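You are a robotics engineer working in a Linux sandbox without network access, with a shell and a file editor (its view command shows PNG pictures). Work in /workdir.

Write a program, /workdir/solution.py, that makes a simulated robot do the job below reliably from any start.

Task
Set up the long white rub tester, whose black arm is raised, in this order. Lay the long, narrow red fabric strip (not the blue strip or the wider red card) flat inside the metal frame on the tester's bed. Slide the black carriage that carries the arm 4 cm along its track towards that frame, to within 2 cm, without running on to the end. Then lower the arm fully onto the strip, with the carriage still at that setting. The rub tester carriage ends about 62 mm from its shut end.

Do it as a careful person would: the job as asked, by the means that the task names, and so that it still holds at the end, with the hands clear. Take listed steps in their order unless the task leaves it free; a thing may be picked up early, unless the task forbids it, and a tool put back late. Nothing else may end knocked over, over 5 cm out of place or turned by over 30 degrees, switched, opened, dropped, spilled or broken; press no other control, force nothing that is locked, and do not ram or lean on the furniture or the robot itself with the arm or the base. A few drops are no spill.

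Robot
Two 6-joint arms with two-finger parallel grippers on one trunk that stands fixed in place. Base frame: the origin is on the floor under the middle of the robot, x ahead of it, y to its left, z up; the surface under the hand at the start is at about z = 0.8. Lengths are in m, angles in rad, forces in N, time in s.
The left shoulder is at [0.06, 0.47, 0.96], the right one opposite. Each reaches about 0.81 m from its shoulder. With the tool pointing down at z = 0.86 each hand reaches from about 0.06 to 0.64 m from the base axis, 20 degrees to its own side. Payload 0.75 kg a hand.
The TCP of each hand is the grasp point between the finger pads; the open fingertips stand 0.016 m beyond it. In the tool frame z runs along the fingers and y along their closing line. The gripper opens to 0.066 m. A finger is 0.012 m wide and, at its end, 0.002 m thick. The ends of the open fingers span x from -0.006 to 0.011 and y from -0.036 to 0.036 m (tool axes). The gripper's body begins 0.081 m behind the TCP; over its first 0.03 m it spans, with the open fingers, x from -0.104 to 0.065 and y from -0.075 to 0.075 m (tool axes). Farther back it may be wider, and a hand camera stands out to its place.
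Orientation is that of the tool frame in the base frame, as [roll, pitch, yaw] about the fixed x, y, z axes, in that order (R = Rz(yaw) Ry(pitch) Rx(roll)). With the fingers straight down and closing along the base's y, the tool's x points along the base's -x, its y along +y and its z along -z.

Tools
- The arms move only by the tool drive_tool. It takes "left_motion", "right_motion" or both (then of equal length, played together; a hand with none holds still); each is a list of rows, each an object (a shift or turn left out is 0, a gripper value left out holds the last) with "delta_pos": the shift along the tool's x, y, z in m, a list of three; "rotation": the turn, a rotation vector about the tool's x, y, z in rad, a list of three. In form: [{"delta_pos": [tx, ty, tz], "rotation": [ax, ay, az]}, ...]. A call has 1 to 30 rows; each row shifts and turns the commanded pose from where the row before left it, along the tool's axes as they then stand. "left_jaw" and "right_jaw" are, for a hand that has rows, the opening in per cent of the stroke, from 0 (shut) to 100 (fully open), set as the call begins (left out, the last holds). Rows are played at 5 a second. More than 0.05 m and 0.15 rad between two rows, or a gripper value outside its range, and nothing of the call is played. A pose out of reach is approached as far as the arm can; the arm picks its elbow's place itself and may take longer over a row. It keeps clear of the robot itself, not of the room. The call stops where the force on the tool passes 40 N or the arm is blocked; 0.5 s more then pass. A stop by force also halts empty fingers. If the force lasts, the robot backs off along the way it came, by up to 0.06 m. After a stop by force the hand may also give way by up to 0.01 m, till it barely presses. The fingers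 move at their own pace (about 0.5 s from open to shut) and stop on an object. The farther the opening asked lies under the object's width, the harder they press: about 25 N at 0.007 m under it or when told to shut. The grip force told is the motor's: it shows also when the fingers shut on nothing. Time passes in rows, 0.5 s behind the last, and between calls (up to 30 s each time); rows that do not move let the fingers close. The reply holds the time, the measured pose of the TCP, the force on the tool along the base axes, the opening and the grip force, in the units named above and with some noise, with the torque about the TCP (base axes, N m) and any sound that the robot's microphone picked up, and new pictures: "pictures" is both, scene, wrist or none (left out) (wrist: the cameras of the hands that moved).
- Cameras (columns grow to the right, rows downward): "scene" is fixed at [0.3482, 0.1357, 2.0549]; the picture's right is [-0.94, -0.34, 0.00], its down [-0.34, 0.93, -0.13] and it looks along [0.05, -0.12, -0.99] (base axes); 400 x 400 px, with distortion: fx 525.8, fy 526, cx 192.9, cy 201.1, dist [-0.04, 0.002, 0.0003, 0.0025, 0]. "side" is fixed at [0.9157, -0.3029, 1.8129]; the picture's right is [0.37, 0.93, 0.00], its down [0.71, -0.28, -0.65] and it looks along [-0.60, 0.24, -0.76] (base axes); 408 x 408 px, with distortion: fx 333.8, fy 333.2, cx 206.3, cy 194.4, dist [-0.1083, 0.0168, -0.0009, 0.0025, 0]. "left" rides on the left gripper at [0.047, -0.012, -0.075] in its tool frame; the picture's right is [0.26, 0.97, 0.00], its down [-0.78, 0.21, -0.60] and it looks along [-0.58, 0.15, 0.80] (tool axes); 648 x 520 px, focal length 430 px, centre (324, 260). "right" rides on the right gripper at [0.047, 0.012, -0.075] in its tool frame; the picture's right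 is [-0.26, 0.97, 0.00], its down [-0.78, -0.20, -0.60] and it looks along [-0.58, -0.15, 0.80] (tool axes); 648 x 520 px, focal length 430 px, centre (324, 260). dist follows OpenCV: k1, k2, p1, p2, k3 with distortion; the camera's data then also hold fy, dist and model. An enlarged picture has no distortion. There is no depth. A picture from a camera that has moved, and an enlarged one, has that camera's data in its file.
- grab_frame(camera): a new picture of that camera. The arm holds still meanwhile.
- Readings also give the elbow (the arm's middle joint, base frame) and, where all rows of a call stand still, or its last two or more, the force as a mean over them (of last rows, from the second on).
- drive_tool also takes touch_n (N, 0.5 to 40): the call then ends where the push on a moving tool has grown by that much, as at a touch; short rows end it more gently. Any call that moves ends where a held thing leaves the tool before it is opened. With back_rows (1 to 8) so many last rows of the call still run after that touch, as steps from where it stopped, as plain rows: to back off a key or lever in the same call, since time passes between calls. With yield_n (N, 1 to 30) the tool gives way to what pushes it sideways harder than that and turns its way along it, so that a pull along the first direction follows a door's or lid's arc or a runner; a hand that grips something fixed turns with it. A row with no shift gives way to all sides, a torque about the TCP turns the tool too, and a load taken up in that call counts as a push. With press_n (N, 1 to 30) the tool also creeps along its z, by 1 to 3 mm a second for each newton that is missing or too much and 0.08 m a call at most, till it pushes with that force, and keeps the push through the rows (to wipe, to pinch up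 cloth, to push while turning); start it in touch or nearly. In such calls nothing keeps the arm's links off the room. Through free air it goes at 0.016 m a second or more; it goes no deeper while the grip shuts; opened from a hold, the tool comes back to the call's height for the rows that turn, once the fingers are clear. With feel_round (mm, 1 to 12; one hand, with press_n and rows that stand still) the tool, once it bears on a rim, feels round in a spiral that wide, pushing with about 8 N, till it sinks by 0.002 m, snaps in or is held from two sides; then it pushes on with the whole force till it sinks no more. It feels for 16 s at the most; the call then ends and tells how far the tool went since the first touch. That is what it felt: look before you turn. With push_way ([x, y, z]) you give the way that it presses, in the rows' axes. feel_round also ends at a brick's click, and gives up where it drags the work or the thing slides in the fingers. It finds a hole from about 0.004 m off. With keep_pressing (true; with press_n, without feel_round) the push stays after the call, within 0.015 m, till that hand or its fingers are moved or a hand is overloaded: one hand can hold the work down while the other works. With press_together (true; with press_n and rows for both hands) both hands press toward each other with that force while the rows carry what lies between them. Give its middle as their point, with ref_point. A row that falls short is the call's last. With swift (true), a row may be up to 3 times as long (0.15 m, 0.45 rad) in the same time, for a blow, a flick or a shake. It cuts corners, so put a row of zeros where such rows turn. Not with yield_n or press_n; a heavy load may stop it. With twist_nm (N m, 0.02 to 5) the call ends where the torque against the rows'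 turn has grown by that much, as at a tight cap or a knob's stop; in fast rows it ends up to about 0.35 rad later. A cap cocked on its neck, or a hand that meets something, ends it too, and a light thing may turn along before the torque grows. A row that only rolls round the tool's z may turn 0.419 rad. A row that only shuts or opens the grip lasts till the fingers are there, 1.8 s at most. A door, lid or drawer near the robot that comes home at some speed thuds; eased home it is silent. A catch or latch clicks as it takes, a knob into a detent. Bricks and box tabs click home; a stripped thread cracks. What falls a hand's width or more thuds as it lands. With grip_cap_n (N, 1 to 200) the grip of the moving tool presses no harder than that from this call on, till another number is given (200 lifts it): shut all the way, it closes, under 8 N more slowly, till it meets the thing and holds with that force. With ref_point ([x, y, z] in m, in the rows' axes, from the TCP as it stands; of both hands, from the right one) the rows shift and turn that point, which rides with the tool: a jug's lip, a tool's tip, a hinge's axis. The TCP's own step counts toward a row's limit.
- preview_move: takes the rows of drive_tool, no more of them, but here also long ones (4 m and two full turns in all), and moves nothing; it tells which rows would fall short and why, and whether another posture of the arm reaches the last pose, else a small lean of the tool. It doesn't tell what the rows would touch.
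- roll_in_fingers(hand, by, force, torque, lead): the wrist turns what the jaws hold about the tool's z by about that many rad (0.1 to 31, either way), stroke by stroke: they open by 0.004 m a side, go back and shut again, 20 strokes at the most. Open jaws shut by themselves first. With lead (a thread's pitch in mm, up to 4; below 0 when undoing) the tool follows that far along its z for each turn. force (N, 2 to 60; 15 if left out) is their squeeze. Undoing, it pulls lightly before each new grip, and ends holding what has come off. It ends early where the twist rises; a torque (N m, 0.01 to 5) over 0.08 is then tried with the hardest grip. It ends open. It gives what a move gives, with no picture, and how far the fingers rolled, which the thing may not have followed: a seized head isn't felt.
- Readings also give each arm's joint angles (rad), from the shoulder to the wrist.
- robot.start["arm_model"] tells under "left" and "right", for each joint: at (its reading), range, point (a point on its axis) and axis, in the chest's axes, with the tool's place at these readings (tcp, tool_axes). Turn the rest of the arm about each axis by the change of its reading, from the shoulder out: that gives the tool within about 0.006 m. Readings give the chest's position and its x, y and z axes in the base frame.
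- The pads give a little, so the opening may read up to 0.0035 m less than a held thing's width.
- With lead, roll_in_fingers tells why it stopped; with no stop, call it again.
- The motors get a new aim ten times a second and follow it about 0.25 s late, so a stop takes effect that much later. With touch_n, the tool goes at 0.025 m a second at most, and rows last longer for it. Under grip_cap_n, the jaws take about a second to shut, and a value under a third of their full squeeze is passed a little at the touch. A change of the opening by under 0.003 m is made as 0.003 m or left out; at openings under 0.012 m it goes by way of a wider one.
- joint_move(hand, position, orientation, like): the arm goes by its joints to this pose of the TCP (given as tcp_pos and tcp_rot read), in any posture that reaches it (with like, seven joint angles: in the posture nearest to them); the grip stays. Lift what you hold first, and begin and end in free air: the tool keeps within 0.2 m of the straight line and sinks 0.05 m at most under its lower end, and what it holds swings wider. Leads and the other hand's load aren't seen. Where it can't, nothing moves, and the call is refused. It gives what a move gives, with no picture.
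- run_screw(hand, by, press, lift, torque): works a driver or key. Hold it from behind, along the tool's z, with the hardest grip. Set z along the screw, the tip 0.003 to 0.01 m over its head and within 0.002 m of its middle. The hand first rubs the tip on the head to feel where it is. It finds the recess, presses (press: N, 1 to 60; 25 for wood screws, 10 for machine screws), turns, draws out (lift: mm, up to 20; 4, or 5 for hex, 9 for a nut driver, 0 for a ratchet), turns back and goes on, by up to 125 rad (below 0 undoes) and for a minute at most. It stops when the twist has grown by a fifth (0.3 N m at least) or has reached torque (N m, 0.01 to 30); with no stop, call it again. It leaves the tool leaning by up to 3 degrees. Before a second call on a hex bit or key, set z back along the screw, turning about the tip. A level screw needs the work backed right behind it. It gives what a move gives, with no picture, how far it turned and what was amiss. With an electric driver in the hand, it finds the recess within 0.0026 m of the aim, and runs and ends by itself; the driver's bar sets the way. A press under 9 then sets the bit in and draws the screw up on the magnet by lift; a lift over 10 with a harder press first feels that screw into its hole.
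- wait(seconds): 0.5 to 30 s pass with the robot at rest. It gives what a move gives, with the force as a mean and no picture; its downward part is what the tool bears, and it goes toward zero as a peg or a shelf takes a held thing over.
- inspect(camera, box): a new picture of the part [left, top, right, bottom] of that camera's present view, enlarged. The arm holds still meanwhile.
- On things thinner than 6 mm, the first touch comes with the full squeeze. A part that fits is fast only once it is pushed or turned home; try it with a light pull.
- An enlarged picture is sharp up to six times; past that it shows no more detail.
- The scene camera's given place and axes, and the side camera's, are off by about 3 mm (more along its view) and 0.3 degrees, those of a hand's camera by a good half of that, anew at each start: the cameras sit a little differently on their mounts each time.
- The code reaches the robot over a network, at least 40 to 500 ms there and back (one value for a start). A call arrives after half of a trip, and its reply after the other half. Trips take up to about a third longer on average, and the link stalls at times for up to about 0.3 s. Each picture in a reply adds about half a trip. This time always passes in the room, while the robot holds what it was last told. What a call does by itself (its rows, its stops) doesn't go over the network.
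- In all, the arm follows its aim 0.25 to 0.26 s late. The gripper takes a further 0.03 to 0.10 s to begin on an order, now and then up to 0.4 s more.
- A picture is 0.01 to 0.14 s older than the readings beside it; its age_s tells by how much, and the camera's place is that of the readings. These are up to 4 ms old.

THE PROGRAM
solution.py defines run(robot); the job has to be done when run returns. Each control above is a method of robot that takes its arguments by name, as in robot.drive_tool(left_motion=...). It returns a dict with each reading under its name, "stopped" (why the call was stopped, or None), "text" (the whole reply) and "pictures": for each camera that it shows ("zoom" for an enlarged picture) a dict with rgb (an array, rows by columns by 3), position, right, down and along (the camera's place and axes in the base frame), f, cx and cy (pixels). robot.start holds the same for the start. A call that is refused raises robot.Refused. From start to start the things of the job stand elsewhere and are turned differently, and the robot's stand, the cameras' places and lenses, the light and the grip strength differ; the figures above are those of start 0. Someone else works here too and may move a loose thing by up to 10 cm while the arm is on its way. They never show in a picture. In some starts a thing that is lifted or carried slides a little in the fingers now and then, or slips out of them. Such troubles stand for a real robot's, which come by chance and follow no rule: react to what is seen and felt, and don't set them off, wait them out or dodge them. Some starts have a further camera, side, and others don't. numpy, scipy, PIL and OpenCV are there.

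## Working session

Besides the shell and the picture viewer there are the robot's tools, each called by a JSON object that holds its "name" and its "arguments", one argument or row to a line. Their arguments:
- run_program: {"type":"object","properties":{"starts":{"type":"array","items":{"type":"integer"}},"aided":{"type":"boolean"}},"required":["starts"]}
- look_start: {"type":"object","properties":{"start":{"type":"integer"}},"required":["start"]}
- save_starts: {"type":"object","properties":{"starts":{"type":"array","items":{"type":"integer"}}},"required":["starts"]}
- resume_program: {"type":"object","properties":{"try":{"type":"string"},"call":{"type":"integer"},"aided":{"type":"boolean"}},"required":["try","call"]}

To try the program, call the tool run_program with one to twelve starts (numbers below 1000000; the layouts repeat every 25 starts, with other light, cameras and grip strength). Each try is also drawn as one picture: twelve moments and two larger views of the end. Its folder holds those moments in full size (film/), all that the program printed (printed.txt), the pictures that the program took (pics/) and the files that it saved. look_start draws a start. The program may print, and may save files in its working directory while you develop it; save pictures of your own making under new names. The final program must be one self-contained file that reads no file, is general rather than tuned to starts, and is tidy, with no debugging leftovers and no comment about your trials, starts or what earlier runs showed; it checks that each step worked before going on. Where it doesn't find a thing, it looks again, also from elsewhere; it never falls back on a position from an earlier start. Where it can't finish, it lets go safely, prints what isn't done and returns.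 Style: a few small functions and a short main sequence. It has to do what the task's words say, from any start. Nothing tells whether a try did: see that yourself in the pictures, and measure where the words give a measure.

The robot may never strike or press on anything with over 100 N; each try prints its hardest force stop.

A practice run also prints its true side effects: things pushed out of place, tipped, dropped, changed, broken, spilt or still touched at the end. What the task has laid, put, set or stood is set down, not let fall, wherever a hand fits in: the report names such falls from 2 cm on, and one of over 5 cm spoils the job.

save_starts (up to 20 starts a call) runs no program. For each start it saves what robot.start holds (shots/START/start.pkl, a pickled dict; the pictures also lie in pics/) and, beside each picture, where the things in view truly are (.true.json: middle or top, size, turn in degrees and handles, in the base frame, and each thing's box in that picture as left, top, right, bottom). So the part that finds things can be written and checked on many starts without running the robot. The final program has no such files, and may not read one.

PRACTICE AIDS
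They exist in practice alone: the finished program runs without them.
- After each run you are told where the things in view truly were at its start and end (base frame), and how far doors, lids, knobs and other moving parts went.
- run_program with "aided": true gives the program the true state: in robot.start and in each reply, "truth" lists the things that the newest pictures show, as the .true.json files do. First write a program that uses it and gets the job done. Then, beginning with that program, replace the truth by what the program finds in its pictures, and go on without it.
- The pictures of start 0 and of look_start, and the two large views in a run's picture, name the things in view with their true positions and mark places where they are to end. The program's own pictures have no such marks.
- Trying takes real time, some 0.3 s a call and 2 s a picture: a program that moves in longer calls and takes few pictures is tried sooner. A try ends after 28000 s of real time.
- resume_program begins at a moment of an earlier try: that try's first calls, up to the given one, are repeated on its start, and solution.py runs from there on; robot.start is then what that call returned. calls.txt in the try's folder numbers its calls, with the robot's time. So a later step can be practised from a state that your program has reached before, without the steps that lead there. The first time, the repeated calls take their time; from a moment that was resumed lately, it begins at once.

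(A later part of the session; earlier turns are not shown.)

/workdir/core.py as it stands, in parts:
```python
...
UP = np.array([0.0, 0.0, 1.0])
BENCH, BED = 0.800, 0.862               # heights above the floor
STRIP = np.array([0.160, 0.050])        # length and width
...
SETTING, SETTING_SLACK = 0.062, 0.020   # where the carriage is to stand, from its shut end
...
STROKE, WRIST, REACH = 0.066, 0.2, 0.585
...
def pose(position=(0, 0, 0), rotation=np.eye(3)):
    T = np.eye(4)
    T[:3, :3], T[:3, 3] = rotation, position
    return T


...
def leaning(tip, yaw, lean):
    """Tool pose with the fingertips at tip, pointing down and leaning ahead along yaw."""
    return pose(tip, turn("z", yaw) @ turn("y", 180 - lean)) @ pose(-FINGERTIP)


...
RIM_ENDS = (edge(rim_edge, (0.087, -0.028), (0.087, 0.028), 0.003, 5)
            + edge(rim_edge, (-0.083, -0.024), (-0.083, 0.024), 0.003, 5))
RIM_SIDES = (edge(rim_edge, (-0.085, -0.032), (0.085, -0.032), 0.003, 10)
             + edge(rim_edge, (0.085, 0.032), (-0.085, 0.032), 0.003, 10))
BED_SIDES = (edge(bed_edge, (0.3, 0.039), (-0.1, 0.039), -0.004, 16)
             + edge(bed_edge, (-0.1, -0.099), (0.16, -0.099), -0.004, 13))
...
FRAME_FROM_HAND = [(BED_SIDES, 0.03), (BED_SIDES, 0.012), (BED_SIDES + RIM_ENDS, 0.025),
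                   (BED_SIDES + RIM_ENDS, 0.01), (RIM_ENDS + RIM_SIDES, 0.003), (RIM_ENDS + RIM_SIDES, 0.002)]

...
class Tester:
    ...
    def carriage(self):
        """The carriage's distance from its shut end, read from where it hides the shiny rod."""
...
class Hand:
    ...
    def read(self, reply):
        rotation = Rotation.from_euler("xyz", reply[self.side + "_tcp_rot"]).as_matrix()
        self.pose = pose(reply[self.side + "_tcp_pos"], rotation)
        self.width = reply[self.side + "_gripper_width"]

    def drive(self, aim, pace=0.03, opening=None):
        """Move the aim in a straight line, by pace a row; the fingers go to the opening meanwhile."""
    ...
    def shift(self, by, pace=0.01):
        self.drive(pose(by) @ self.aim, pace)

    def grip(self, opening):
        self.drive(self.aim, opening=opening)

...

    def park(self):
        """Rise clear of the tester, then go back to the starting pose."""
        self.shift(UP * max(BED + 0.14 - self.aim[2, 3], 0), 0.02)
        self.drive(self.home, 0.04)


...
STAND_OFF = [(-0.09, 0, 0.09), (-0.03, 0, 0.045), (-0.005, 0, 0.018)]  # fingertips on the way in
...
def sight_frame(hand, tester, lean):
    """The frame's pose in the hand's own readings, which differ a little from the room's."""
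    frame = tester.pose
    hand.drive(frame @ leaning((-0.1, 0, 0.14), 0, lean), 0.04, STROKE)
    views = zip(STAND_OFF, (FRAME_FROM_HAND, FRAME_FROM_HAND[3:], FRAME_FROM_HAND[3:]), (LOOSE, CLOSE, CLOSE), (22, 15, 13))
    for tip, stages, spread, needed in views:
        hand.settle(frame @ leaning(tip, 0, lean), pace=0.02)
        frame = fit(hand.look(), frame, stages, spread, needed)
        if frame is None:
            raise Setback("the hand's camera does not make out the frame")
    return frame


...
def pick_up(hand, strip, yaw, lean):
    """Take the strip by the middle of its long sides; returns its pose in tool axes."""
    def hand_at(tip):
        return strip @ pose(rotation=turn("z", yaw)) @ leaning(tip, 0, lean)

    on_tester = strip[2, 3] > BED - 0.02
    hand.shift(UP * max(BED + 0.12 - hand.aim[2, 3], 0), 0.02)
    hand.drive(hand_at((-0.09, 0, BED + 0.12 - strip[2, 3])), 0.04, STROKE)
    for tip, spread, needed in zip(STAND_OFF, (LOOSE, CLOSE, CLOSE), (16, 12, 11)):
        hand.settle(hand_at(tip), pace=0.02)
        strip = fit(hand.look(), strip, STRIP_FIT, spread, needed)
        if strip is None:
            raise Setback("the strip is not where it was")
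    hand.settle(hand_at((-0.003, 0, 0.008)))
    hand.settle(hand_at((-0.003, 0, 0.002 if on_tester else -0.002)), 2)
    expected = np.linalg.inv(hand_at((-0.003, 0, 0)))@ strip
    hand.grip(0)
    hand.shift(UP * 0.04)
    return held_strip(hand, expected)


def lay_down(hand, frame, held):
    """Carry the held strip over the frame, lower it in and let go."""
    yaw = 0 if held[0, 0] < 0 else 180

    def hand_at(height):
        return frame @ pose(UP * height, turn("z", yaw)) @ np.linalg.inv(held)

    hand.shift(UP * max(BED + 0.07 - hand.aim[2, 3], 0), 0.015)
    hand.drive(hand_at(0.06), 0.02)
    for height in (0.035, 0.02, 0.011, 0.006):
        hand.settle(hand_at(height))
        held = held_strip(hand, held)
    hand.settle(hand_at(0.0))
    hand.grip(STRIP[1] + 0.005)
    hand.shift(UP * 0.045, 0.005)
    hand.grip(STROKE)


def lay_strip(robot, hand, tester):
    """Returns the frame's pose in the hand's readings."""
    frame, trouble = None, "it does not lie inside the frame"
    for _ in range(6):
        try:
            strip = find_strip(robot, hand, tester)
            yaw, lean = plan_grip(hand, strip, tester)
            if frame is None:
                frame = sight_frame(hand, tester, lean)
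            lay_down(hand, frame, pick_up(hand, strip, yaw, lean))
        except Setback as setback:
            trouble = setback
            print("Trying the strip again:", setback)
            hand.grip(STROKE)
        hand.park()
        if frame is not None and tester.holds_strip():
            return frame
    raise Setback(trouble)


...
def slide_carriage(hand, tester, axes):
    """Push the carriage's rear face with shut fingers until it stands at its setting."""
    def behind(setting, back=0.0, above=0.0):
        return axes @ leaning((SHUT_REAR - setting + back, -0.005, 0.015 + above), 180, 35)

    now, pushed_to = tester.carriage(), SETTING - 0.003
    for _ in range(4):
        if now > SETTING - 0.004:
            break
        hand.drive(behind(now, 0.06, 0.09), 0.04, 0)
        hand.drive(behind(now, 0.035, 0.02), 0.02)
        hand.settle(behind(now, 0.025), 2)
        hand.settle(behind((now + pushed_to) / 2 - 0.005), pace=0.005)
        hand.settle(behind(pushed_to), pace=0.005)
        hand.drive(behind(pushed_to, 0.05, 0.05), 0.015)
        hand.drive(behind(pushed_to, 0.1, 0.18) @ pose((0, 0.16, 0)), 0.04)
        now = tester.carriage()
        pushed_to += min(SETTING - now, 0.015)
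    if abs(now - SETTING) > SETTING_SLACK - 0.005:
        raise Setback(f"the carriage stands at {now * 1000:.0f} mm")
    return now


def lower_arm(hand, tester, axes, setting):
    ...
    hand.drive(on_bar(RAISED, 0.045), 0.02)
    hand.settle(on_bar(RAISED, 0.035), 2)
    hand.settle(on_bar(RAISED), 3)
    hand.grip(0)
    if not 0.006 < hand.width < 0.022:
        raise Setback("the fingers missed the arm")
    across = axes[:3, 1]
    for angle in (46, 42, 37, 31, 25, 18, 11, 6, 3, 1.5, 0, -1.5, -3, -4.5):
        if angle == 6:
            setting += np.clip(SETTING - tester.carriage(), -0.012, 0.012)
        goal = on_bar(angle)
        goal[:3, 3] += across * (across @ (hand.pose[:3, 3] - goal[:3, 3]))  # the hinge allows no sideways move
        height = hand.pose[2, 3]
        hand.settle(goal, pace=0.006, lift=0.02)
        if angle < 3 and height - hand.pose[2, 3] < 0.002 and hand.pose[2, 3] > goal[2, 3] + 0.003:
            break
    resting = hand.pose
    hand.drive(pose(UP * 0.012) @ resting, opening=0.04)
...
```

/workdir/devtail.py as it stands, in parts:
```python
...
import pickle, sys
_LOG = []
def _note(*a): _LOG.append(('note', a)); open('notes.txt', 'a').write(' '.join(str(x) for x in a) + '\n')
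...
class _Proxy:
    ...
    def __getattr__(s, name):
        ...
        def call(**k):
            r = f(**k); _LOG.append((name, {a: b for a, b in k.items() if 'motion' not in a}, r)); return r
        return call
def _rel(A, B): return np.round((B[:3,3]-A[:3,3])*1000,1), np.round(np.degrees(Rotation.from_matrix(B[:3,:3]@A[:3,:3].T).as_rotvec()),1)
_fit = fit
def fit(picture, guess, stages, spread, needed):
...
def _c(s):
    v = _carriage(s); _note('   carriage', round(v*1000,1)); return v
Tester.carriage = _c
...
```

View /workdir/v/a.png

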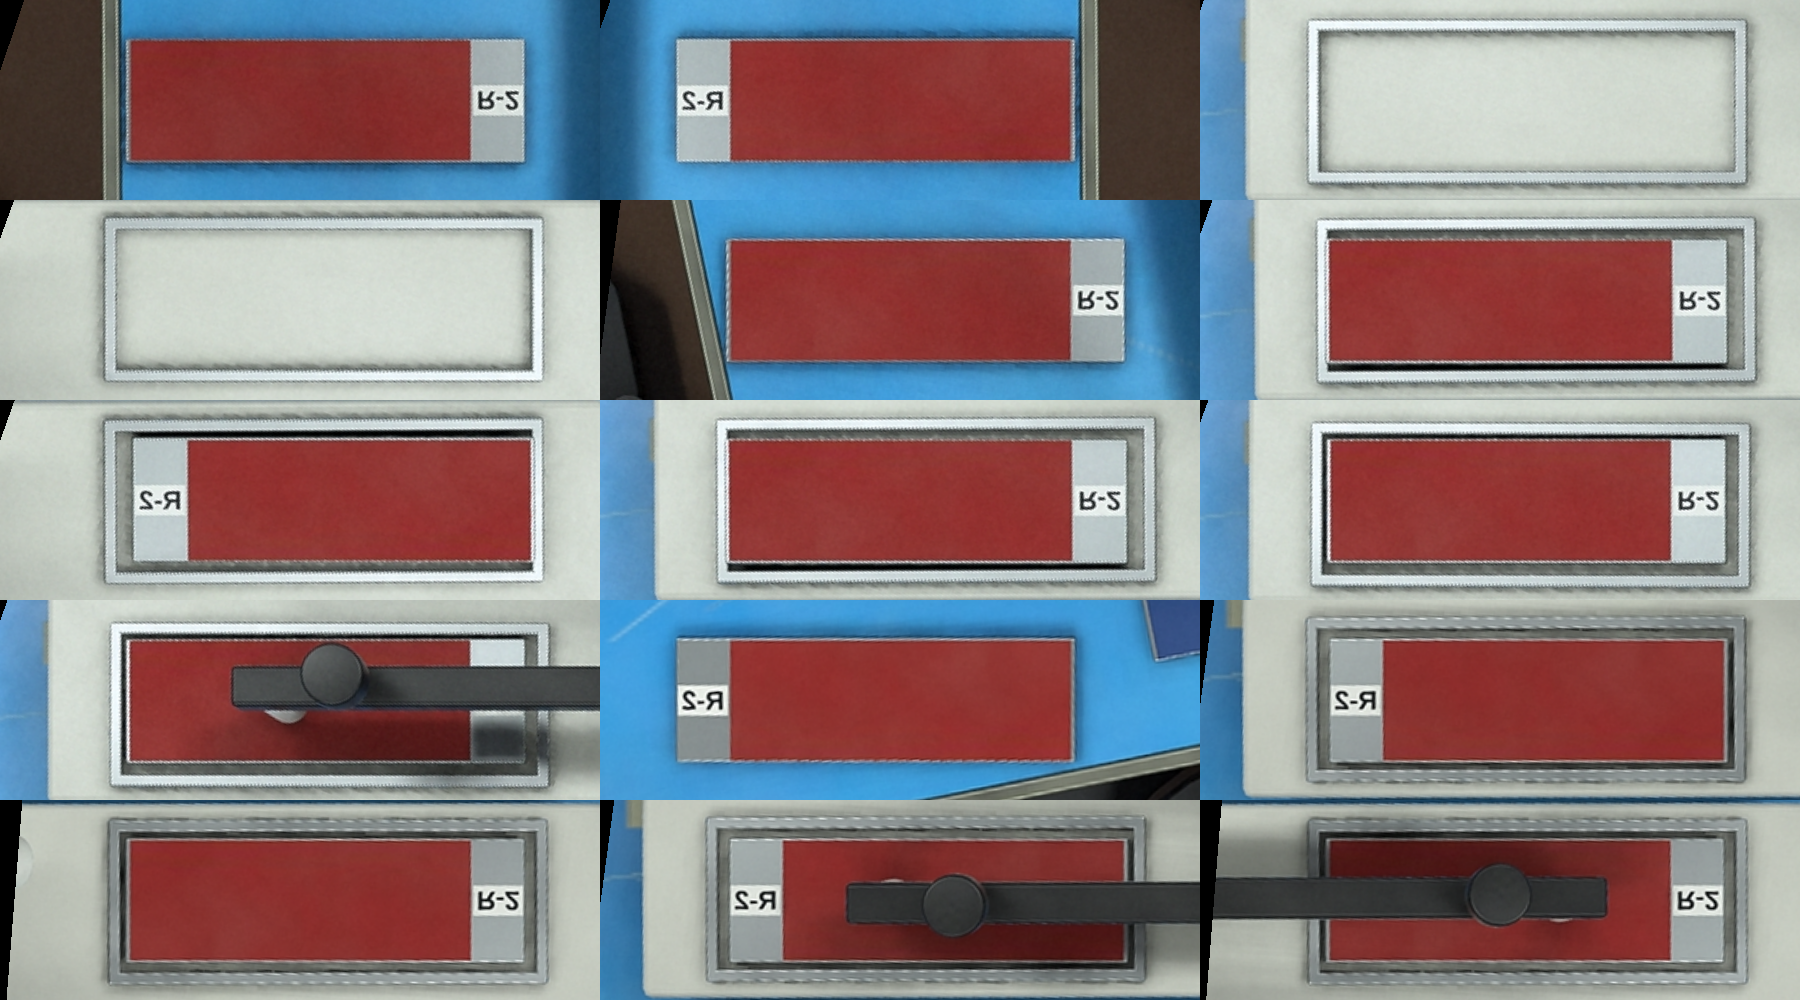

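```bash
cd /workdir && cp core.py core_v1.py && python3 - <<'EOF'
s=open('core.py').read()
def rep(a,b):
    global s
    assert s.count(a)==1,(s.count(a),a)
    s=s.replace(a,b)
rep('''                   (BED_SIDES + RIM_ENDS, 0.01), (RIM_ENDS + RIM_SIDES, 0.003), (RIM_ENDS + RIM_SIDES, 0.002)]''',
'''                   (BED_SIDES + RIM_ENDS, 0.01), (BED_SIDES + RIM_ENDS + RIM_SIDES, 0.003), (RIM_ENDS + RIM_SIDES, 0.002)]''')
rep('''    def park(self):
        """Rise clear of the tester, then go back to the starting pose."""
        self.shift(UP * max(BED + 0.14 - self.aim[2, 3], 0), 0.02)
''','''    def rise(self, height):
        """Go straight up until the hand itself has nearly reached the height."""
        for _ in range(3):
            if self.pose[2, 3] < height - 0.01:
                self.shift(UP * (height - self.pose[2, 3]), 0.015)

    def park(self):
        """Rise clear of the tester, then go back to the starting pose."""
        self.rise(BED + 0.12)
''')
rep('''    hand.shift(UP * max(BED + 0.12 - hand.aim[2, 3], 0), 0.02)
''','''    hand.rise(BED + 0.1)
''')
rep('''    hand.shift(UP * 0.04)
    return''','''    hand.rise(hand.pose[2, 3] + 0.025)
    return''')
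rep('''    hand.shift(UP * max(BED + 0.07 - hand.aim[2, 3], 0), 0.015)
''','''    hand.rise(BED + 0.06)
''')
rep('''    hand.grip(STRIP[1] + 0.005)
    hand.shift(UP * 0.045, 0.005)
''','''    hand.grip(STRIP[1] + 0.005)
    if hand.width > STRIP[1] + 0.004:  # otherwise the fingertips stand inside the rim
        hand.grip(STROKE)
    hand.shift(UP * 0.045, 0.005)
''')
rep('''    hand.drive(frame @ leaning((-0.1, 0, 0.14), 0, lean), 0.04, STROKE)
    views = zip(STAND_OFF, ''','''    hand.drive(frame @ leaning((-0.15, 0, 0.14), 0, lean), 0.04, STROKE)
    views = zip([(-0.15, 0, 0.09)] + STAND_OFF[1:], ''')
rep('''    now, pushed_to = tester.carriage(), SETTING - 0.003
    for _ in range(4):
        if now > SETTING - 0.004:''','''    now, pushed_to = tester.carriage(), SETTING - 0.016
    for _ in range(4):
        if now > SETTING - 0.005:''')
rep('''        hand.drive(behind(pushed_to, 0.1, 0.18) @ pose((0, 0.16, 0)), 0.04)
        now = tester.carriage()
        pushed_to += min(SETTING - now, 0.015)''','''        hand.park()
        now = tester.carriage()
        pushed_to += min(SETTING - 0.001 - now, 0.025)''')
rep('''        if angle == 6:
            setting += np.clip(SETTING - tester.carriage(), -0.012, 0.012)''','''        if angle in (31, 18, 6):
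            setting += np.clip(SETTING - tester.carriage(), -0.008, 0.008)''')
open('core.py','w').write(s)
d=open('devtail.py').read()
d=d.replace('''r = f(**k); _LOG.append((name, {a: b for a, b in k.items() if 'motion' not in a}, r)); return r''',
'''r = f(**k); _LOG.append((name, {a: b for a, b in k.items() if 'motion' not in a}, r))
            tr = r.get('truth') or []; tr = tr['things'] if isinstance(tr, dict) else tr
            if name == 'inspect' and tr: s.tr = tr; _TR[:] = tr
            return r''')
d=d.replace("_LOG = []","_LOG = []; _TR = []")
d=d.replace("_note('   carriage', round(v*1000,1))","_note('   carriage', round(v*1000,1), [{a: b for a, b in t.items() if a in ('slid', 'slid_to', 'turned_to', 'joint')} for t in _TR if 'carriage' in t.get('name', '') or 'arm' in t.get('name', '')])")
open('devtail.py','w').write(d)
EOF
cat shots/0/pics/*scene.true.json | head -c 1500; cat core.py devtail.py > solution.py
```

```text
{"time_s": 0.0, "things": [{"name": "rub specimen", "centre": [0.39, -0.074, 0.803], "size": [0.16, 0.05, 0.006], "yaw": 0.0, "tilt": 0, "foot_top_z": [0.8, 0.806], "box": [174, 161, 244, 203]}, {"name": "rub tester bed", "top": [0.55, -0.135, 0.862], "size": [0.166, 0.056], "yaw": -90.0}, {"name": "rub tester carriage", "centre": [0.558, 0.271, 0.878], "moves": "slides", "axis": [0.0, -1.0, 0.0], "now": 0.0216, "shut_open": [0.0, 0.102], "box": [70, 284, 100, 307]}, {"name": "rub tester arm", "centre": [0.55, 0.132, 1.066], "handles": [[0.55, 0.066, 1.18]], "moves": "turns", "axis": [-1.0, 0.0, 0.0], "pivot": [0.55, 0.271, 0.904], "now": 49.2, "shut_open": [-1.0, 50.0], "box": [82, 153, 118, 302]}, {"name": "rub specimen", "centre": [0.37, 0.238, 0.803], "size": [0.16, 0.05, 0.006], "yaw": 90.0, "tilt": 0, "foot_top_z": [0.8, 0.806],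 "box": [150, 272, 194, 345]}]}
```

```bash
cd /workdir && python3 - <<'EOF'
d=open('devtail.py').read()
d=d.replace("[{a: b for a, b in t.items() if a in ('slid', 'slid_to', 'turned_to', 'joint')} for t in _TR if 'carriage' in t.get('name', '') or 'arm' in t.get('name', '')]","[t.get('now') for t in _TR if t.get('name') in ('rub tester carriage', 'rub tester arm')]")
open('devtail.py','w').write(d)
EOF
cat core.py devtail.py > solution.py
```

```text
(no output)
```

{"name": "run_program", "arguments": {
  "starts": [2,3,4,5,6,7],
  "aided": true
}}

```text
start 2: the program ran to its end; ended at 161 s after 102 calls; force stops 0; side effects: none; picture: runs/016_start2/film.png
truly, at the start (base frame, m): rub specimen middle [0.377, -0.124, 0.803], turned 62.0 degrees; rub tester bed top [0.55, -0.135, 0.862], turned -90.0 degrees; rub tester carriage middle [0.558, 0.271, 0.878], slid to 0.0216 (shut 0.0, open 0.102); rub tester arm middle [0.55, 0.132, 1.066], turned to 49.2 degrees (shut -1.0, open 50.0)
truly, at the end (base frame, m): rub specimen middle [0.55, -0.137, 0.865], turned 90.0 degrees; rub tester bed top [0.55, -0.135, 0.862], turned -90.0 degrees; rub tester carriage middle [0.558, 0.229, 0.878], slid to 0.0631 (shut 0.0, open 0.102); rub tester arm middle [0.55, 0.016, 0.904], turned to -0.1 degrees (shut -1.0, open 50.0)
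truly, parts that move: rub tester carriage slides from 0 (shut) to 102 (open) mm: 21.6 at the start, 21.6 to 63.5 on the way, 63.1 at the end; rub tester arm turns from -1 (shut) to 50 (open) degrees: 49.2 at the start, -0.1 to 49.2 on the way, -0.1 at the end; eyelet press ram slides from 0 (shut) to 42 (open) mm: -0 at the start, -0 to -0 on the way, -0 at the end; rub tester crank turns from 0 (shut) to 360 (open) degrees: 55.1 at the start, 55.1 to 105 on the way, 105 at the end; needle detector sense dial turns from 0 (shut) to 60 (open) degrees: 0 at the start, 0 to 0 on the way, 0 at the end; rub tester counter zero button slides from 0 (shut) to 3 (open) mm: -0 at the start, -0 to -0 on the way, -0 at the end; colour meter read button slides from 0 (shut) to 3 (open) mm: -0 at the start, -0 to -0 on the way, -0 at the end; colour meter power switch turns from -7 (shut) to 7 (open) degrees: -7 at the start, -7 to -7 on the way, -7 at the end
Trying the strip again: the strip is not where it was
True 0.06353521371353665 True

start 3: the program ran to its end; ended at 179 s after 119 calls; force stops 0; side effects: none; picture: runs/016_start3/film.png
truly, at the start (base frame, m): rub specimen middle [0.378, -0.199, 0.803], turned -165.0 degrees; rub tester bed top [0.55, -0.135, 0.862], turned -90.0 degrees; rub tester carriage middle [0.558, 0.271, 0.878], slid to 0.0216 (shut 0.0, open 0.102); rub tester arm middle [0.55, 0.132, 1.066], turned to 49.2 degrees (shut -1.0, open 50.0)
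truly, at the end (base frame, m): rub specimen middle [0.552, -0.136, 0.865], turned -90.0 degrees; rub tester bed top [0.55, -0.135, 0.862], turned -90.0 degrees; rub tester carriage middle [0.558, 0.271, 0.878], slid to 0.0216 (shut 0.0, open 0.102); rub tester arm middle [0.55, 0.132, 1.066], turned to 49.2 degrees (shut -1.0, open 50.0)
truly, parts that move: rub tester carriage slides from 0 (shut) to 102 (open) mm: 21.6 at the start, 21.6 to 21.6 on the way, 21.6 at the end; rub tester arm turns from -1 (shut) to 50 (open) degrees: 49.2 at the start, 49.2 to 49.2 on the way, 49.2 at the end; eyelet press ram slides from 0 (shut) to 42 (open) mm: -0 at the start, -0 to -0 on the way, -0 at the end; rub tester crank turns from 0 (shut) to 360 (open) degrees: 55.1 at the start, 55.1 to 55.1 on the way, 55.1 at the end; needle detector sense dial turns from 0 (shut) to 60 (open) degrees: 0 at the start, 0 to 0 on the way, 0 at the end; rub tester counter zero button slides from 0 (shut) to 3 (open) mm: -0 at the start, -0 to -0 on the way, -0 at the end
Trying the strip again: stopped in row 3 (right hand): the held thing left the tool; the commanded pose is now the measured one
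Trying the strip again: stopped in row 4 (right hand): the held thing left the tool; the commanded pose is now the measured one
Not done: slide the carriage, lower the arm (the carriage is not to be seen).

start 4: the program ran to its end; ended at 181 s after 112 calls; force stops 0; side effects: none; picture: runs/016_start4/film.png
truly, at the start (base frame, m): rub specimen middle [0.402, -0.171, 0.803], turned 65.0 degrees; rub tester bed top [0.55, -0.135, 0.862], turned -90.0 degrees; rub tester carriage middle [0.558, 0.271, 0.878], slid to 0.0216 (shut 0.0, open 0.102); rub tester arm middle [0.55, 0.132, 1.066], turned to 49.2 degrees (shut -1.0, open 50.0)
truly, at the end (base frame, m): rub specimen middle [0.55, -0.137, 0.865], turned 90.0 degrees; rub tester bed top [0.55, -0.135, 0.862], turned -90.0 degrees; rub tester carriage middle [0.558, 0.228, 0.878], slid to 0.0649 (shut 0.0, open 0.102); rub tester arm middle [0.55, 0.014, 0.904], turned to -0.1 degrees (shut -1.0, open 50.0)
truly, parts that move: rub tester carriage slides from 0 (shut) to 102 (open) mm: 21.6 at the start, 21.6 to 65.6 on the way, 64.9 at the end; rub tester arm turns from -1 (shut) to 50 (open) degrees: 49.2 at the start, -0.1 to 49.2 on the way, -0.1 at the end; eyelet press ram slides from 0 (shut) to 42 (open) mm: -0 at the start, -0 to -0 on the way, -0 at the end; rub tester crank turns from 0 (shut) to 360 (open) degrees: 55.1 at the start, 55.1 to 107.6 on the way, 107.1 at the end; needle detector sense dial turns from 0 (shut) to 60 (open) degrees: 0 at the start, 0 to 0 on the way, 0 at the end; rub tester counter zero button slides from 0 (shut) to 3 (open) mm: -0 at the start, -0 to -0 on the way, -0 at the end; colour meter read button slides from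 0 (shut) to 3 (open) mm: -0 at the start, -0 to -0 on the way, -0 at the end; colour meter power switch turns from -7 (shut) to 7 (open) degrees: -7 at the start, -7 to -7 on the way, -7 at the end
Trying the strip again: the strip is not where it was
True 0.0640976345377462 True

start 5: the program ran to its end; ended at 179 s after 111 calls; force stops 0; side effects: none; picture: runs/016_start5/film.png
truly, at the start (base frame, m): rub specimen middle [0.335, -0.147, 0.803], turned 76.0 degrees; rub tester bed top [0.55, -0.135, 0.862], turned -90.0 degrees; rub tester carriage middle [0.558, 0.271, 0.878], slid to 0.0216 (shut 0.0, open 0.102); rub tester arm middle [0.55, 0.132, 1.066], turned to 49.2 degrees (shut -1.0, open 50.0)
truly, at the end (base frame, m): rub specimen middle [0.55, -0.134, 0.865], turned 90.0 degrees; rub tester bed top [0.55, -0.135, 0.862], turned -90.0 degrees; rub tester carriage middle [0.558, 0.228, 0.878], slid to 0.0641 (shut 0.0, open 0.102); rub tester arm middle [0.55, 0.015, 0.904], turned to -0.1 degrees (shut -1.0, open 50.0)
truly, parts that move: rub tester carriage slides from 0 (shut) to 102 (open) mm: 21.6 at the start, 21.6 to 64.2 on the way, 64.1 at the end; rub tester arm turns from -1 (shut) to 50 (open) degrees: 49.2 at the start, -0.1 to 49.2 on the way, -0.1 at the end; eyelet press ram slides from 0 (shut) to 42 (open) mm: -0 at the start, -0 to -0 on the way, -0 at the end; rub tester crank turns from 0 (shut) to 360 (open) degrees: 55.1 at the start, 55.1 to 106 on the way, 106 at the end; needle detector sense dial turns from 0 (shut) to 60 (open) degrees: 0 at the start, 0 to 0 on the way, 0 at the end; rub tester counter zero button slides from 0 (shut) to 3 (open) mm: -0 at the start,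 -0 to -0 on the way, -0 at the end; colour meter read button slides from 0 (shut) to 3 (open) mm: -0 at the start, -0 to -0 on the way, -0 at the end; needle detector power switch turns from -7 (shut) to 7 (open) degrees: -7 at the start, -7 to -7 on the way, -7 at the end
Trying the strip again: stopped in row 4 (right hand): the held thing left the tool; the commanded pose is now the measured one
Not done: lower the arm (the carriage is not to be seen).

start 6: the program ran to its end; ended at 264 s after 167 calls; force stops 0; side effects: none; picture: runs/016_start6/film.png
truly, at the start (base frame, m): rub specimen middle [0.363, -0.157, 0.803], turned 79.0 degrees; rub tester bed top [0.55, -0.135, 0.862], turned -90.0 degrees; rub tester carriage middle [0.558, 0.271, 0.878], slid to 0.0216 (shut 0.0, open 0.102); rub tester arm middle [0.55, 0.132, 1.066], turned to 49.2 degrees (shut -1.0, open 50.0)
truly, at the end (base frame, m): rub specimen middle [0.552, -0.137, 0.865], turned 90.0 degrees; rub tester bed top [0.55, -0.135, 0.862], turned -90.0 degrees; rub tester carriage middle [0.558, 0.228, 0.878], slid to 0.065 (shut 0.0, open 0.102); rub tester arm middle [0.55, 0.014, 0.904], turned to -0.1 degrees (shut -1.0, open 50.0)
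truly, parts that move: rub tester carriage slides from 0 (shut) to 102 (open) mm: 21.6 at the start, 21.6 to 67.9 on the way, 65 at the end; rub tester arm turns from -1 (shut) to 50 (open) degrees: 49.2 at the start, -0.1 to 49.4 on the way, -0.1 at the end; eyelet press ram slides from 0 (shut) to 42 (open) mm: -0 at the start, -0 to -0 on the way, -0 at the end; rub tester crank turns from 0 (shut) to 360 (open) degrees: 55.1 at the start, 55.1 to 110.2 on the way, 107.1 at the end; needle detector sense dial turns from 0 (shut) to 60 (open) degrees: 0 at the start, 0 to 0 on the way, 0 at the end; rub tester counter zero button slides from 0 (shut) to 3 (open) mm: -0 at the start, -0 to -0 on the way, -0 at the end; colour meter read button slides from 0 (shut) to 3 (open) mm: -0 at the start, -0 to -0 on the way, -0 at the end; colour meter power switch turns from -7 (shut) to 7 (open) degrees: -7 at the start, -7 to -7 on the way, -7 at the end
True 0.06568899088037455 True

start 7: the program ran to its end; ended at 176 s after 91 calls; force stops 0; side effects: none; picture: runs/016_start7/film.png
truly, at the start (base frame, m): rub specimen middle [0.414, -0.038, 0.803], turned 43.0 degrees; rub tester bed top [0.55, -0.135, 0.862], turned -90.0 degrees; rub tester carriage middle [0.558, 0.271, 0.878], slid to 0.0216 (shut 0.0, open 0.102); rub tester arm middle [0.55, 0.132, 1.066], turned to 49.2 degrees (shut -1.0, open 50.0)
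truly, at the end (base frame, m): rub specimen middle [0.55, -0.138, 0.865], turned 90.0 degrees; rub tester bed top [0.55, -0.135, 0.862], turned -90.0 degrees; rub tester carriage middle [0.558, 0.231, 0.878], slid to 0.0617 (shut 0.0, open 0.102); rub tester arm middle [0.55, 0.017, 0.904], turned to -0.1 degrees (shut -1.0, open 50.0)
truly, parts that move: rub tester carriage slides from 0 (shut) to 102 (open) mm: 21.6 at the start, 21.6 to 67.8 on the way, 61.7 at the end; rub tester arm turns from -1 (shut) to 50 (open) degrees: 49.2 at the start, -0.1 to 49.2 on the way, -0.1 at the end; eyelet press ram slides from 0 (shut) to 42 (open) mm: -0 at the start, -0 to -0 on the way, -0 at the end; rub tester crank turns from 0 (shut) to 360 (open) degrees: 55.1 at the start, 55.1 to 110.4 on the way, 103.4 at the end; needle detector sense dial turns from 0 (shut) to 60 (open) degrees: 0 at the start, 0 to 0 on the way, 0 at the end; rub tester counter zero button slides from 0 (shut) to 3 (open) mm: -0 at the start, -0 to -0 on the way, -0 at the end; inspection bench second door turns from 0 (shut) to 100 (open) degrees: 0 at the start, 0 to 0 on the way, 0 at the end; colour meter read button slides from 0 (shut) to 3 (open) mm: -0 at the start, -0 to -0 on the way, -0 at the end
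True 0.0635056341427852 True
```

```bash
cd /workdir; grep -n -B8 -A6 "left the tool" runs/016_start3/notes.txt | cut -c1-200; echo ----; grep -n -B8 -A5 "left the tool" runs/016_start5/notes.txt | cut -c1-200; grep -h "carriage [0-9.]* \[" runs/016_start*/notes.txt | tr '\n' ' '
```

```text
49-   fit pick_up OK 18 at [ 549.8 -132.4  858.7] -89.8 moved [-2.4  0.1 -0.5] [1.1 0.  0.1]
50-52 r pick_up 425 t 77.7 [ 549. -140.  894.] miss [-0.   0.2  0.4] [-0.4  0.2 -0. ] F [-21. -11.  -0.] w 65.9 
51-   fit pick_up OK 17 at [ 549.  -133.2  858.5] -89.7 moved [-0.8 -0.8 -0.2] [0.3 0.  0.1]
52-54 r pick_up 429 t 79.8 [ 548. -139.  883.] miss [4.5 2.7 4.7] [ 0.3 -0.7 -0.1] F [5. 3. 6.] w 65.9 
53-55 r pick_up 430 t 81.3 [ 548. -139.  877.] miss [2.8 1.  6.4] [ 0.8 -0.5 -0.9] F [20.  9. 15.] w 65.9 
54-56 r pick_up 430 t 82.7 [ 548. -139.  877.] miss [2.6 0.9 6.4] [ 0.9 -0.7 -0.9] F [22.  8. 16.] w 65.7 
55-57 r pick_up 432 t 84.2 [ 542. -140.  869.] miss [ 6.   2.7 14.5] [ 1.  -0.7 -1. ] F [ 1. -1. 13.] w 49.1 
56-58 r rise 367 t 85.8 [ 542. -140.  894.] miss [ 4.5  0.4 -8.7] [-0.3 -0.1 -0.6] F [-10.  -4.  -7.] w 49.1 
57:59 r rise 367 t 87.1 [ 542. -140.  917.] miss [ 11.6  -2.4 -10.3] [-0.  -1.7 -0.6] F [5. 3. 6.] w 0.0 stopped in row 3 (right hand): the held thing left the tool; the commanded pose is now the meas
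58-60 r lay_strip 470 t 89.3 [ 554. -142.  907.] miss [ 0.1  0.  -0.1] [ 0.1  0.  -0. ] F [-6. -3. -1.] w 65.9 
59-61 r rise 367 t 91.7 [ 554. -142.  982.] miss [ -1.7  -1.2 -21.3] [-1.   1.9  0.2] F [-13.  -5.  -8.] w 65.9 
60-62 r rise 367 t 93.2 [ 554. -142. 1003.] miss [ -1.   -1.  -15.6] [-0.8  1.4  0.2] F [-19.  -8.  -9.] w 65.9 
61-63 r park 372 t 97.4 [ 301. -470. 1158.] miss [ 3.1 -0.5 -8.8] [0.5 1.8 0.1] F [  0.   2. -10.] w 65.9 
62-   fit holds_strip FAILED 14 at [ 540.  -142.5  862. ] 89.9 moved [-2.1  0.   0. ] [0.  0.  0.8]
63-   fit holds_strip OK 24 at [ 539.9 -145.6  862. ] -90.0 moved [-2.1 -3.1  0. ] [0.  0.  0.8]
--
69-   fit pick_up OK 19 at [ 551.5 -135.5  859.1] -90.1 moved [-2.4 -1.1 -0.2] [ 1.3 -0.   0.1]
70-72 r pick_up 425 t 109.0 [ 550. -143.  894.] miss [ 1.8  1.7 -1.3] [-0.4  0.2 -0.1] F [-23. -12.  -0.] w 65.9 
71-   fit pick_up OK 17 at [ 550.7 -136.   858.8] -90.0 moved [-0.8 -0.6 -0.3] [0.3 0.  0. ]
72-74 r pick_up 429 t 110.9 [ 550. -142.  884.] miss [2.8 2.4 3.8] [ 0.1 -0.4 -0. ] F [9. 3. 4.] w 65.9 
73-75 r pick_up 430 t 112.4 [ 550. -142.  878.] miss [1.2 1.3 6.2] [ 1.1 -0.2 -0.7] F [19.  8. 12.] w 65.9 
74-76 r pick_up 430 t 113.8 [ 550. -142.  878.] miss [1.  1.2 6.1] [ 0.9 -0.1 -0.8] F [-4. -3.  9.] w 65.7 
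75-77 r pick_up 432 t 115.8 [ 547. -141.  874.] miss [ 3.1  0.3 10. ] [ 1.3 -0.1 -1.1] F [ 6.  2. 13.] w 49.1 
76-78 r rise 367 t 117.4 [ 547. -141.  899.] miss [ -0.7   0.5 -12.9] [ 0.1  0.9 -1.2] F [-14.  -2. -10.] w 49.1 
77:79 r rise 367 t 119.3 [ 547. -141.  921.] miss [ -3.6  -2.6 -24. ] [-1.   2.2  0.1] F [-6. -3. -1.] w 0.0 stopped in row 4 (right hand): the held thing left the tool; the commanded pose is now the 
78-80 r lay_strip 470 t 121.0 [ 544. -144.  898.] miss [0.  0.  0.1] [0. 0. 0.] F [-4. -2. -1.] w 65.9 
79-81 r rise 367 t 123.4 [ 544. -144.  982.] miss [ -1.9  -0.2 -19.9] [-0.7  1.9  0.1] F [ -4.  -2. -10.] w 65.9 
80-82 r rise 367 t 124.9 [ 544. -144. 1002.] miss [ -2.   -0.2 -15.8] [-0.5  1.5  0.1] F [ -8.  -3. -10.] w 65.9 
81-83 r park 372 t 129.2 [ 301. -470. 1158.] miss [-0.3 -1.8 -5.5] [0.9 0.7 0.2] F [ 2.  1. -8.] w 65.9 
82-   fit holds_strip FAILED 14 at [ 528.4 -145.   862. ] 100.3 moved [-13.7  -2.5   0. ] [ 0.   0.  11.1]
83-   fit holds_strip OK 24 at [ 527.8 -142.1  862. ] -79.7 moved [-14.2   0.3   0. ] [ 0.   0.  11.2]
----
16-   fit pick_up OK 17 at [ 334.3 -150.9  801.2] 76.5 moved [ 2.7 -2.9 -0.1] [ 0.3  0.1 -0.2]
17-19 r pick_up 425 t 25.0 [ 334. -158.  836.] miss [0.1 0.6 1. ] [-0.1  0.   0.1] F [-10.  -9.   5.] w 66.1 
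18-   fit pick_up OK 15 at [ 335.5 -151.9  801.6] 76.4 moved [ 1.2 -1.   0.4] [ 0.3 -0.  -0. ]
19-21 r pick_up 429 t 26.9 [ 335. -157.  827.] miss [1.9 2.1 0.8] [ 0.  -0.4 -0. ] F [-4. -4.  6.] w 66.1 
20-22 r pick_up 430 t 28.4 [ 335. -157.  817.] miss [2.8 3.6 4.1] [ 0.5 -0.3 -0.1] F [1. 0. 9.] w 66.1 
21-23 r pick_up 430 t 29.8 [ 335. -157.  817.] miss [3.  3.6 4.1] [ 0.8 -0.4 -0.1] F [ 5.  4. 14.] w 66.1 
22-24 r pick_up 432 t 31.3 [ 332. -159.  811.] miss [4.9 5.5 9.4] [ 0.8 -0.8 -0.5] F [ 2.  1. 12.] w 49.3 
23-25 r rise 367 t 32.8 [ 332. -159.  836.] miss [ -1.4  -2.8 -13.1] [-1.8  0.7  0.1] F [  6.   7. -12.] w 49.3 
24:26 r rise 367 t 35.0 [ 332. -159.  859.] miss [ -2.4  -5.3 -14.3] [-2.   1.1  0.1] F [3. 2. 1.] w 0.0 stopped in row 4 (right hand): the held thing left the tool; the commanded pose is now the meas
25-27 r lay_strip 470 t 36.7 [ 329. -164.  844.] miss [-0.1 -0.1 -0.1] [0. 0. 0.] F [3. 2. 1.] w 65.8 
26-28 r rise 367 t 39.8 [ 329. -164.  982.] miss [ -1.7  -1.7 -11. ] [-1.1  1.2  0.1] F [  0.  -1. -10.] w 65.8 
27-29 r rise 367 t 41.1 [ 329. -164.  993.] miss [ -1.5  -1.6 -12.5] [-1.2  1.2  0.1] F [ -0.  -1. -10.] w 65.8 
28-30 r park 372 t 44.8 [ 300. -470. 1158.] miss [-5.7 -0.6 -1.6] [ 0.7 -0.3 -0. ] F [-10.  -0. -13.] w 65.8 
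29-   fit holds_strip FAILED 0 at [ 556.9 -131.3  862. ] 89.9 moved [0. 0. 0.] [0. 0. 0.]
   carriage 22.0 [0.0216, 49.2]    carriage 58.6 [0.0584, 49.2]    carriage 52.7 [0.0525, 35.5]    carriage 61.6 [0.0611, 24.6]    carriage 61.6 [0.0615, 10.4]    carriage 63.5 [0.0631, -0.1]    carriage 20.7 [0.0216, 49.2]    carriage 56.2 [0.0565, 49.2]    carriage 60.2 [0.0604, 49.2]    carriage 56.2 [0.0565, 35.6]    carriage 64.1 [0.0645, 24.7]    carriage 58.2 [0.0595, 10.9]    carriage 64.1 [0.0649, -0.1]    carriage 21.2 [0.0216, 49.2]    carriage 57.7 [0.0576, 49.2]    carriage 54.7 [0.0547, 34.5]    carriage 62.6 [0.0625, 23.7]    carriage 62.6 [0.0622, 9.9]    carriage 22.3 [0.0216, 49.2]    carriage 52.9 [0.0515, 49.2]    carriage 60.8 [0.0602, 49.2]    carriage 51.9 [0.0509, 34.1]    carriage 68.6 [0.0679, 24.3]    carriage 60.8 [0.0598, 10.0]    carriage 65.7 [0.065, -0.1]    carriage 24.1 [0.0216, 49.2]    carriage 63.5 [0.0618, 49.2]    carriage 59.6 [0.058, 34.9]    carriage 65.5 [0.0634, 24.2]    carriage 59.6 [0.0572, 11.0]    carriage 63.5 [0.0617, -0.1] 
```

```bash
cd /workdir && grep -E "fit|carriage [0-9.]* \[|lay_down" runs/016_start6/notes.txt | cut -c1-130 | grep -v -E "fit (pick_up|sight)" | head -70
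```

```text
   fit __init__ OK 24 at [ 545.1 -135.4  862. ] 90.4 moved [2.1 3.6 0. ] [0.  0.  0.4]
   fit find_strip OK 24 at [ 358.6 -158.5  800. ] 79.2 moved [1.2 1.  0. ] [ 0.  0. -0.]
   fit held_strip OK 15 at [ 353.6 -163.3  818.3] 78.5 moved [-1.2 -3.5 -2.6] [ 0.7 -0.4 -0.1]
29 r lay_down 445 t 40.9 [ 548. -137.  942.] miss [-0.6  0.  -3.2] [-0.6  0.3 -0.1] F [-26. -13.  -5.] w 49.2 
30 r lay_down 447 t 42.6 [ 548. -137.  917.] miss [ 2.1 -0.5  4.3] [-0.1 -0.   0.1] F [4. 3. 5.] w 49.2 
   fit held_strip OK 15 at [ 550.1 -138.3  900.7] 88.9 moved [-0.3 -1.6 -0.4] [0.3 0.2 0.2]
32 r lay_down 447 t 44.6 [ 549. -136.  902.] miss [ 2.  -0.6 -0.4] [-0.2 -0.3  0.2] F [2. 1. 4.] w 49.2 
   fit held_strip OK 15 at [ 550.5 -137.3  881.6] 88.9 moved [-0.  -0.2  0.2] [0.  0.1 0.1]
34 r lay_down 447 t 46.4 [ 549. -136.  893.] miss [-0.5 -0.7 -2.2] [-0.4  0.2 -0.3] F [7. 2. 4.] w 49.2 
   fit held_strip OK 15 at [ 548.  -138.1  870.4] 88.3 moved [-0.  -0.6 -0.2] [ 0.3 -0.1 -0. ]
36 r lay_down 447 t 48.2 [ 549. -135.  888.] miss [-1.1 -1.4 -0.9] [-0.2  0.1  0. ] F [-10.  -6.   2.] w 49.2 
   fit held_strip OK 15 at [ 547.6 -138.1  867.3] 88.6 moved [0.1 0.1 0.4] [ 0. -0. -0.]
38 r lay_down 449 t 50.0 [ 549. -135.  882.] miss [-0.9 -0.8 -0.6] [-0.4  0.4  0. ] F [-20. -10.   0.] w 49.2 
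39 r lay_down 450 t 52.3 [ 547. -132.  884.] miss [ 1.6 -4.  -2.5] [-0.8  0.3 -0. ] F [9. 5. 2.] w 51.2 
40 r lay_down 453 t 55.5 [ 547. -132.  929.] miss [ -0.4  -2.3 -22.7] [-1.4  2.  -0. ] F [-7. -3. -7.] w 55.2 
41 r lay_down 454 t 57.0 [ 547. -132.  929.] miss [  1.   -2.2 -19.6] [-1.4  1.8 -0.1] F [18.  9. -0.] w 66.0 
   fit holds_strip OK 24 at [ 544.6 -138.8  862. ] 90.1 moved [-0.5 -3.4  0. ] [ 0.   0.  -0.2]
   fit holds_strip FAILED 14 at [ 544.6 -135.4  862. ] -89.9 moved [-0.5 -0.   0. ] [ 0.   0.  -0.2]
   fit find_strip OK 24 at [ 544.7 -138.8  862. ] 90.2 moved [1.7 1.2 0. ] [0.  0.  0.2]
   fit held_strip OK 15 at [ 542.1 -138.7  882.5] 89.4 moved [-1.   2.9 -6.3] [-3.8  0.2  0.8]
63 r lay_down 445 t 88.2 [ 548. -145.  944.] miss [ -0.3  -0.7 -25.3] [-1.7  2.1  0.3] F [15.  7. -5.] w 49.2 
64 r lay_down 447 t 89.8 [ 548. -145.  919.] miss [ -0.9  -0.  -17.5] [-0.5  0.8  0.1] F [26. 13. -2.] w 49.2 
   fit held_strip OK 17 at [ 547.3 -136.1  876.4] 88.3 moved [ 0.3  0.2 -2.8] [-5.8  0.3 -0.5]
66 r lay_down 447 t 91.8 [ 548. -149.  906.] miss [  0.1  -0.3 -17.2] [-0.5  0.5  0.1] F [25. 10. -4.] w 49.2 
   fit held_strip OK 17 at [ 547.9 -138.3  864.6] 88.8 moved [-0.4 -1.4  0.2] [ 0.2 -0.   0. ]
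68 r lay_down 447 t 93.5 [ 549. -147.  897.] miss [ 0.4 -1.6 -9.9] [-0.1  0.  -0.1] F [-1.  0. -7.] w 49.2 
   fit held_strip OK 17 at [ 548.9 -138.   862.8] 88.6 moved [-0.   0.3 -0. ] [-0.1  0.3  0.1]
70 r lay_down 447 t 95.3 [ 549. -148.  892.] miss [ 0.8 -0.6 -4.2] [-0.1  0.1 -0.1] F [ 4.  1. -0.] w 49.2 
   fit held_strip OK 17 at [ 549.8 -137.7  863.3] 88.5 moved [ 0.4 -0.2 -0.2] [-0.1 -0.  -0.1]
72 r lay_down 449 t 97.0 [ 548. -148.  886.] miss [1.4 0.3 1.7] [-0.1 -0.2 -0. ] F [-2. -1.  0.] w 49.2 
73 r lay_down 450 t 98.6 [ 548. -145.  894.] miss [ 1.7 -1.9 -6.2] [-0.6  0.5 -0.1] F [8. 2. 2.] w 55.2 
74 r lay_down 452 t 100.9 [ 548. -145.  894.] miss [ 1.7 -2.3 -6.5] [-0.8  0.4  0. ] F [-2. -1.  0.] w 66.0 
75 r lay_down 453 t 104.1 [ 548. -145.  939.] miss [ -1.2  -1.8 -26.4] [-1.5  2.3  0.1] F [-1.  1. -9.] w 66.0 
76 r lay_down 454 t 105.4 [ 548. -145.  939.] miss [ -0.9  -1.8 -25.5] [-1.4  2.3  0.1] F [ 1. -0. -8.] w 66.0 
   fit holds_strip OK 24 at [ 547.4 -136.3  862. ] 89.9 moved [ 2.3 -0.9  0. ] [ 0.   0.  -0.5]
   fit holds_strip FAILED 14 at [ 547.4 -135.4  862. ] -90.1 moved [ 2.3 -0.   0. ] [ 0.   0.  -0.5]
   fit find_strip OK 24 at [ 547.6 -136.1  862. ] 89.9 moved [1.6 1.9 0. ] [ 0.   0.  -0.1]
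   fit held_strip OK 15 at [ 546.1 -139.6  872.8] 88.7 moved [-0.7  0.7 -7.9] [-6.7  0.5  0.8]
97 r lay_down 445 t 135.8 [ 548. -144.  946.] miss [  0.2  -0.2 -25.8] [-1.7  2.2  0.1] F [27. 12. -2.] w 49.2 
98 r lay_down 447 t 137.3 [ 548. -145.  921.] miss [ -0.5  -0.8 -16.6] [-0.5  0.7  0.4] F [25. 11. -3.] w 49.2 
   fit held_strip OK 17 at [ 547.2 -134.9  879.8] 89.2 moved [-0.2  2.2 -0.3] [-1.6  0.1  0.2]
100 r lay_down 447 t 139.3 [ 548. -148.  906.] miss [ -1.4   0.6 -14.4] [-0.4  0.4  0. ] F [23. 10. -4.] w 49.2 
   fit held_strip OK 16 at [ 546.8 -137.2  867.2] 88.7 moved [-0.1 -1.2 -0.1] [ 0.3 -0.   0.1]
102 r lay_down 447 t 141.1 [ 548. -147.  897.] miss [ 0.1 -0.7 -5.2] [ 0.  -0.1  0. ] F [-1. -1. -2.] w 49.2 
   fit held_strip OK 17 at [ 548.6 -136.8  867.7] 88.6 moved [-0.2  0.6  0.1] [-0.2  0.1 -0. ]
104 r lay_down 447 t 142.9 [ 549. -148.  892.] miss [0.2 0.2 0.2] [-0.2 -0.2  0. ] F [-10.  -3.  -2.] w 49.2 
   fit held_strip OK 17 at [ 549.  -136.8  868. ] 88.7 moved [ 0.  -0.2  0. ] [0.  0.2 0.1]
106 r lay_down 449 t 144.7 [ 549. -147.  886.] miss [1.2 1.  6.1] [ 0.2 -0.4  0.2] F [7. 4. 4.] w 49.2 
107 r lay_down 450 t 147.5 [ 550. -147.  894.] miss [-0.  -0.7 -2.3] [-0.9 -0.1  0.5] F [-4. -3. -1.] w 55.2 
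108 r lay_down 452 t 149.4 [ 550. -147.  894.] miss [ 0.1 -1.  -2.4] [-1.1 -0.2  0.6] F [-3. -2. -0.] w 66.0 
109 r lay_down 453 t 152.6 [ 550. -147.  939.] miss [ -1.8  -0.9 -26.4] [-1.6  2.4  0.2] F [-1.  1. -9.] w 66.0 
110 r lay_down 454 t 153.9 [ 550. -147.  939.] miss [ -1.3  -0.9 -24.5] [-1.5  2.2  0.2] F [ 8.  5. -7.] w 66.0 
   fit holds_strip OK 24 at [ 547.2 -137.5  862. ] 90.2 moved [ 2.1 -2.1  0. ] [ 0.   0.  -0.2]
   carriage 22.3 [0.0216, 49.2]
   carriage 52.9 [0.0515, 49.2]
   carriage 60.8 [0.0602, 49.2]
   carriage 51.9 [0.0509, 34.1]
   carriage 68.6 [0.0679, 24.3]
   carriage 60.8 [0.0598, 10.0]
   fit holds_strip OK 23 at [ 547.3 -136.7  862. ] 90.2 moved [ 2.2 -1.3  0. ] [ 0.   0.  -0.2]
   carriage 65.7 [0.065, -0.1]
```

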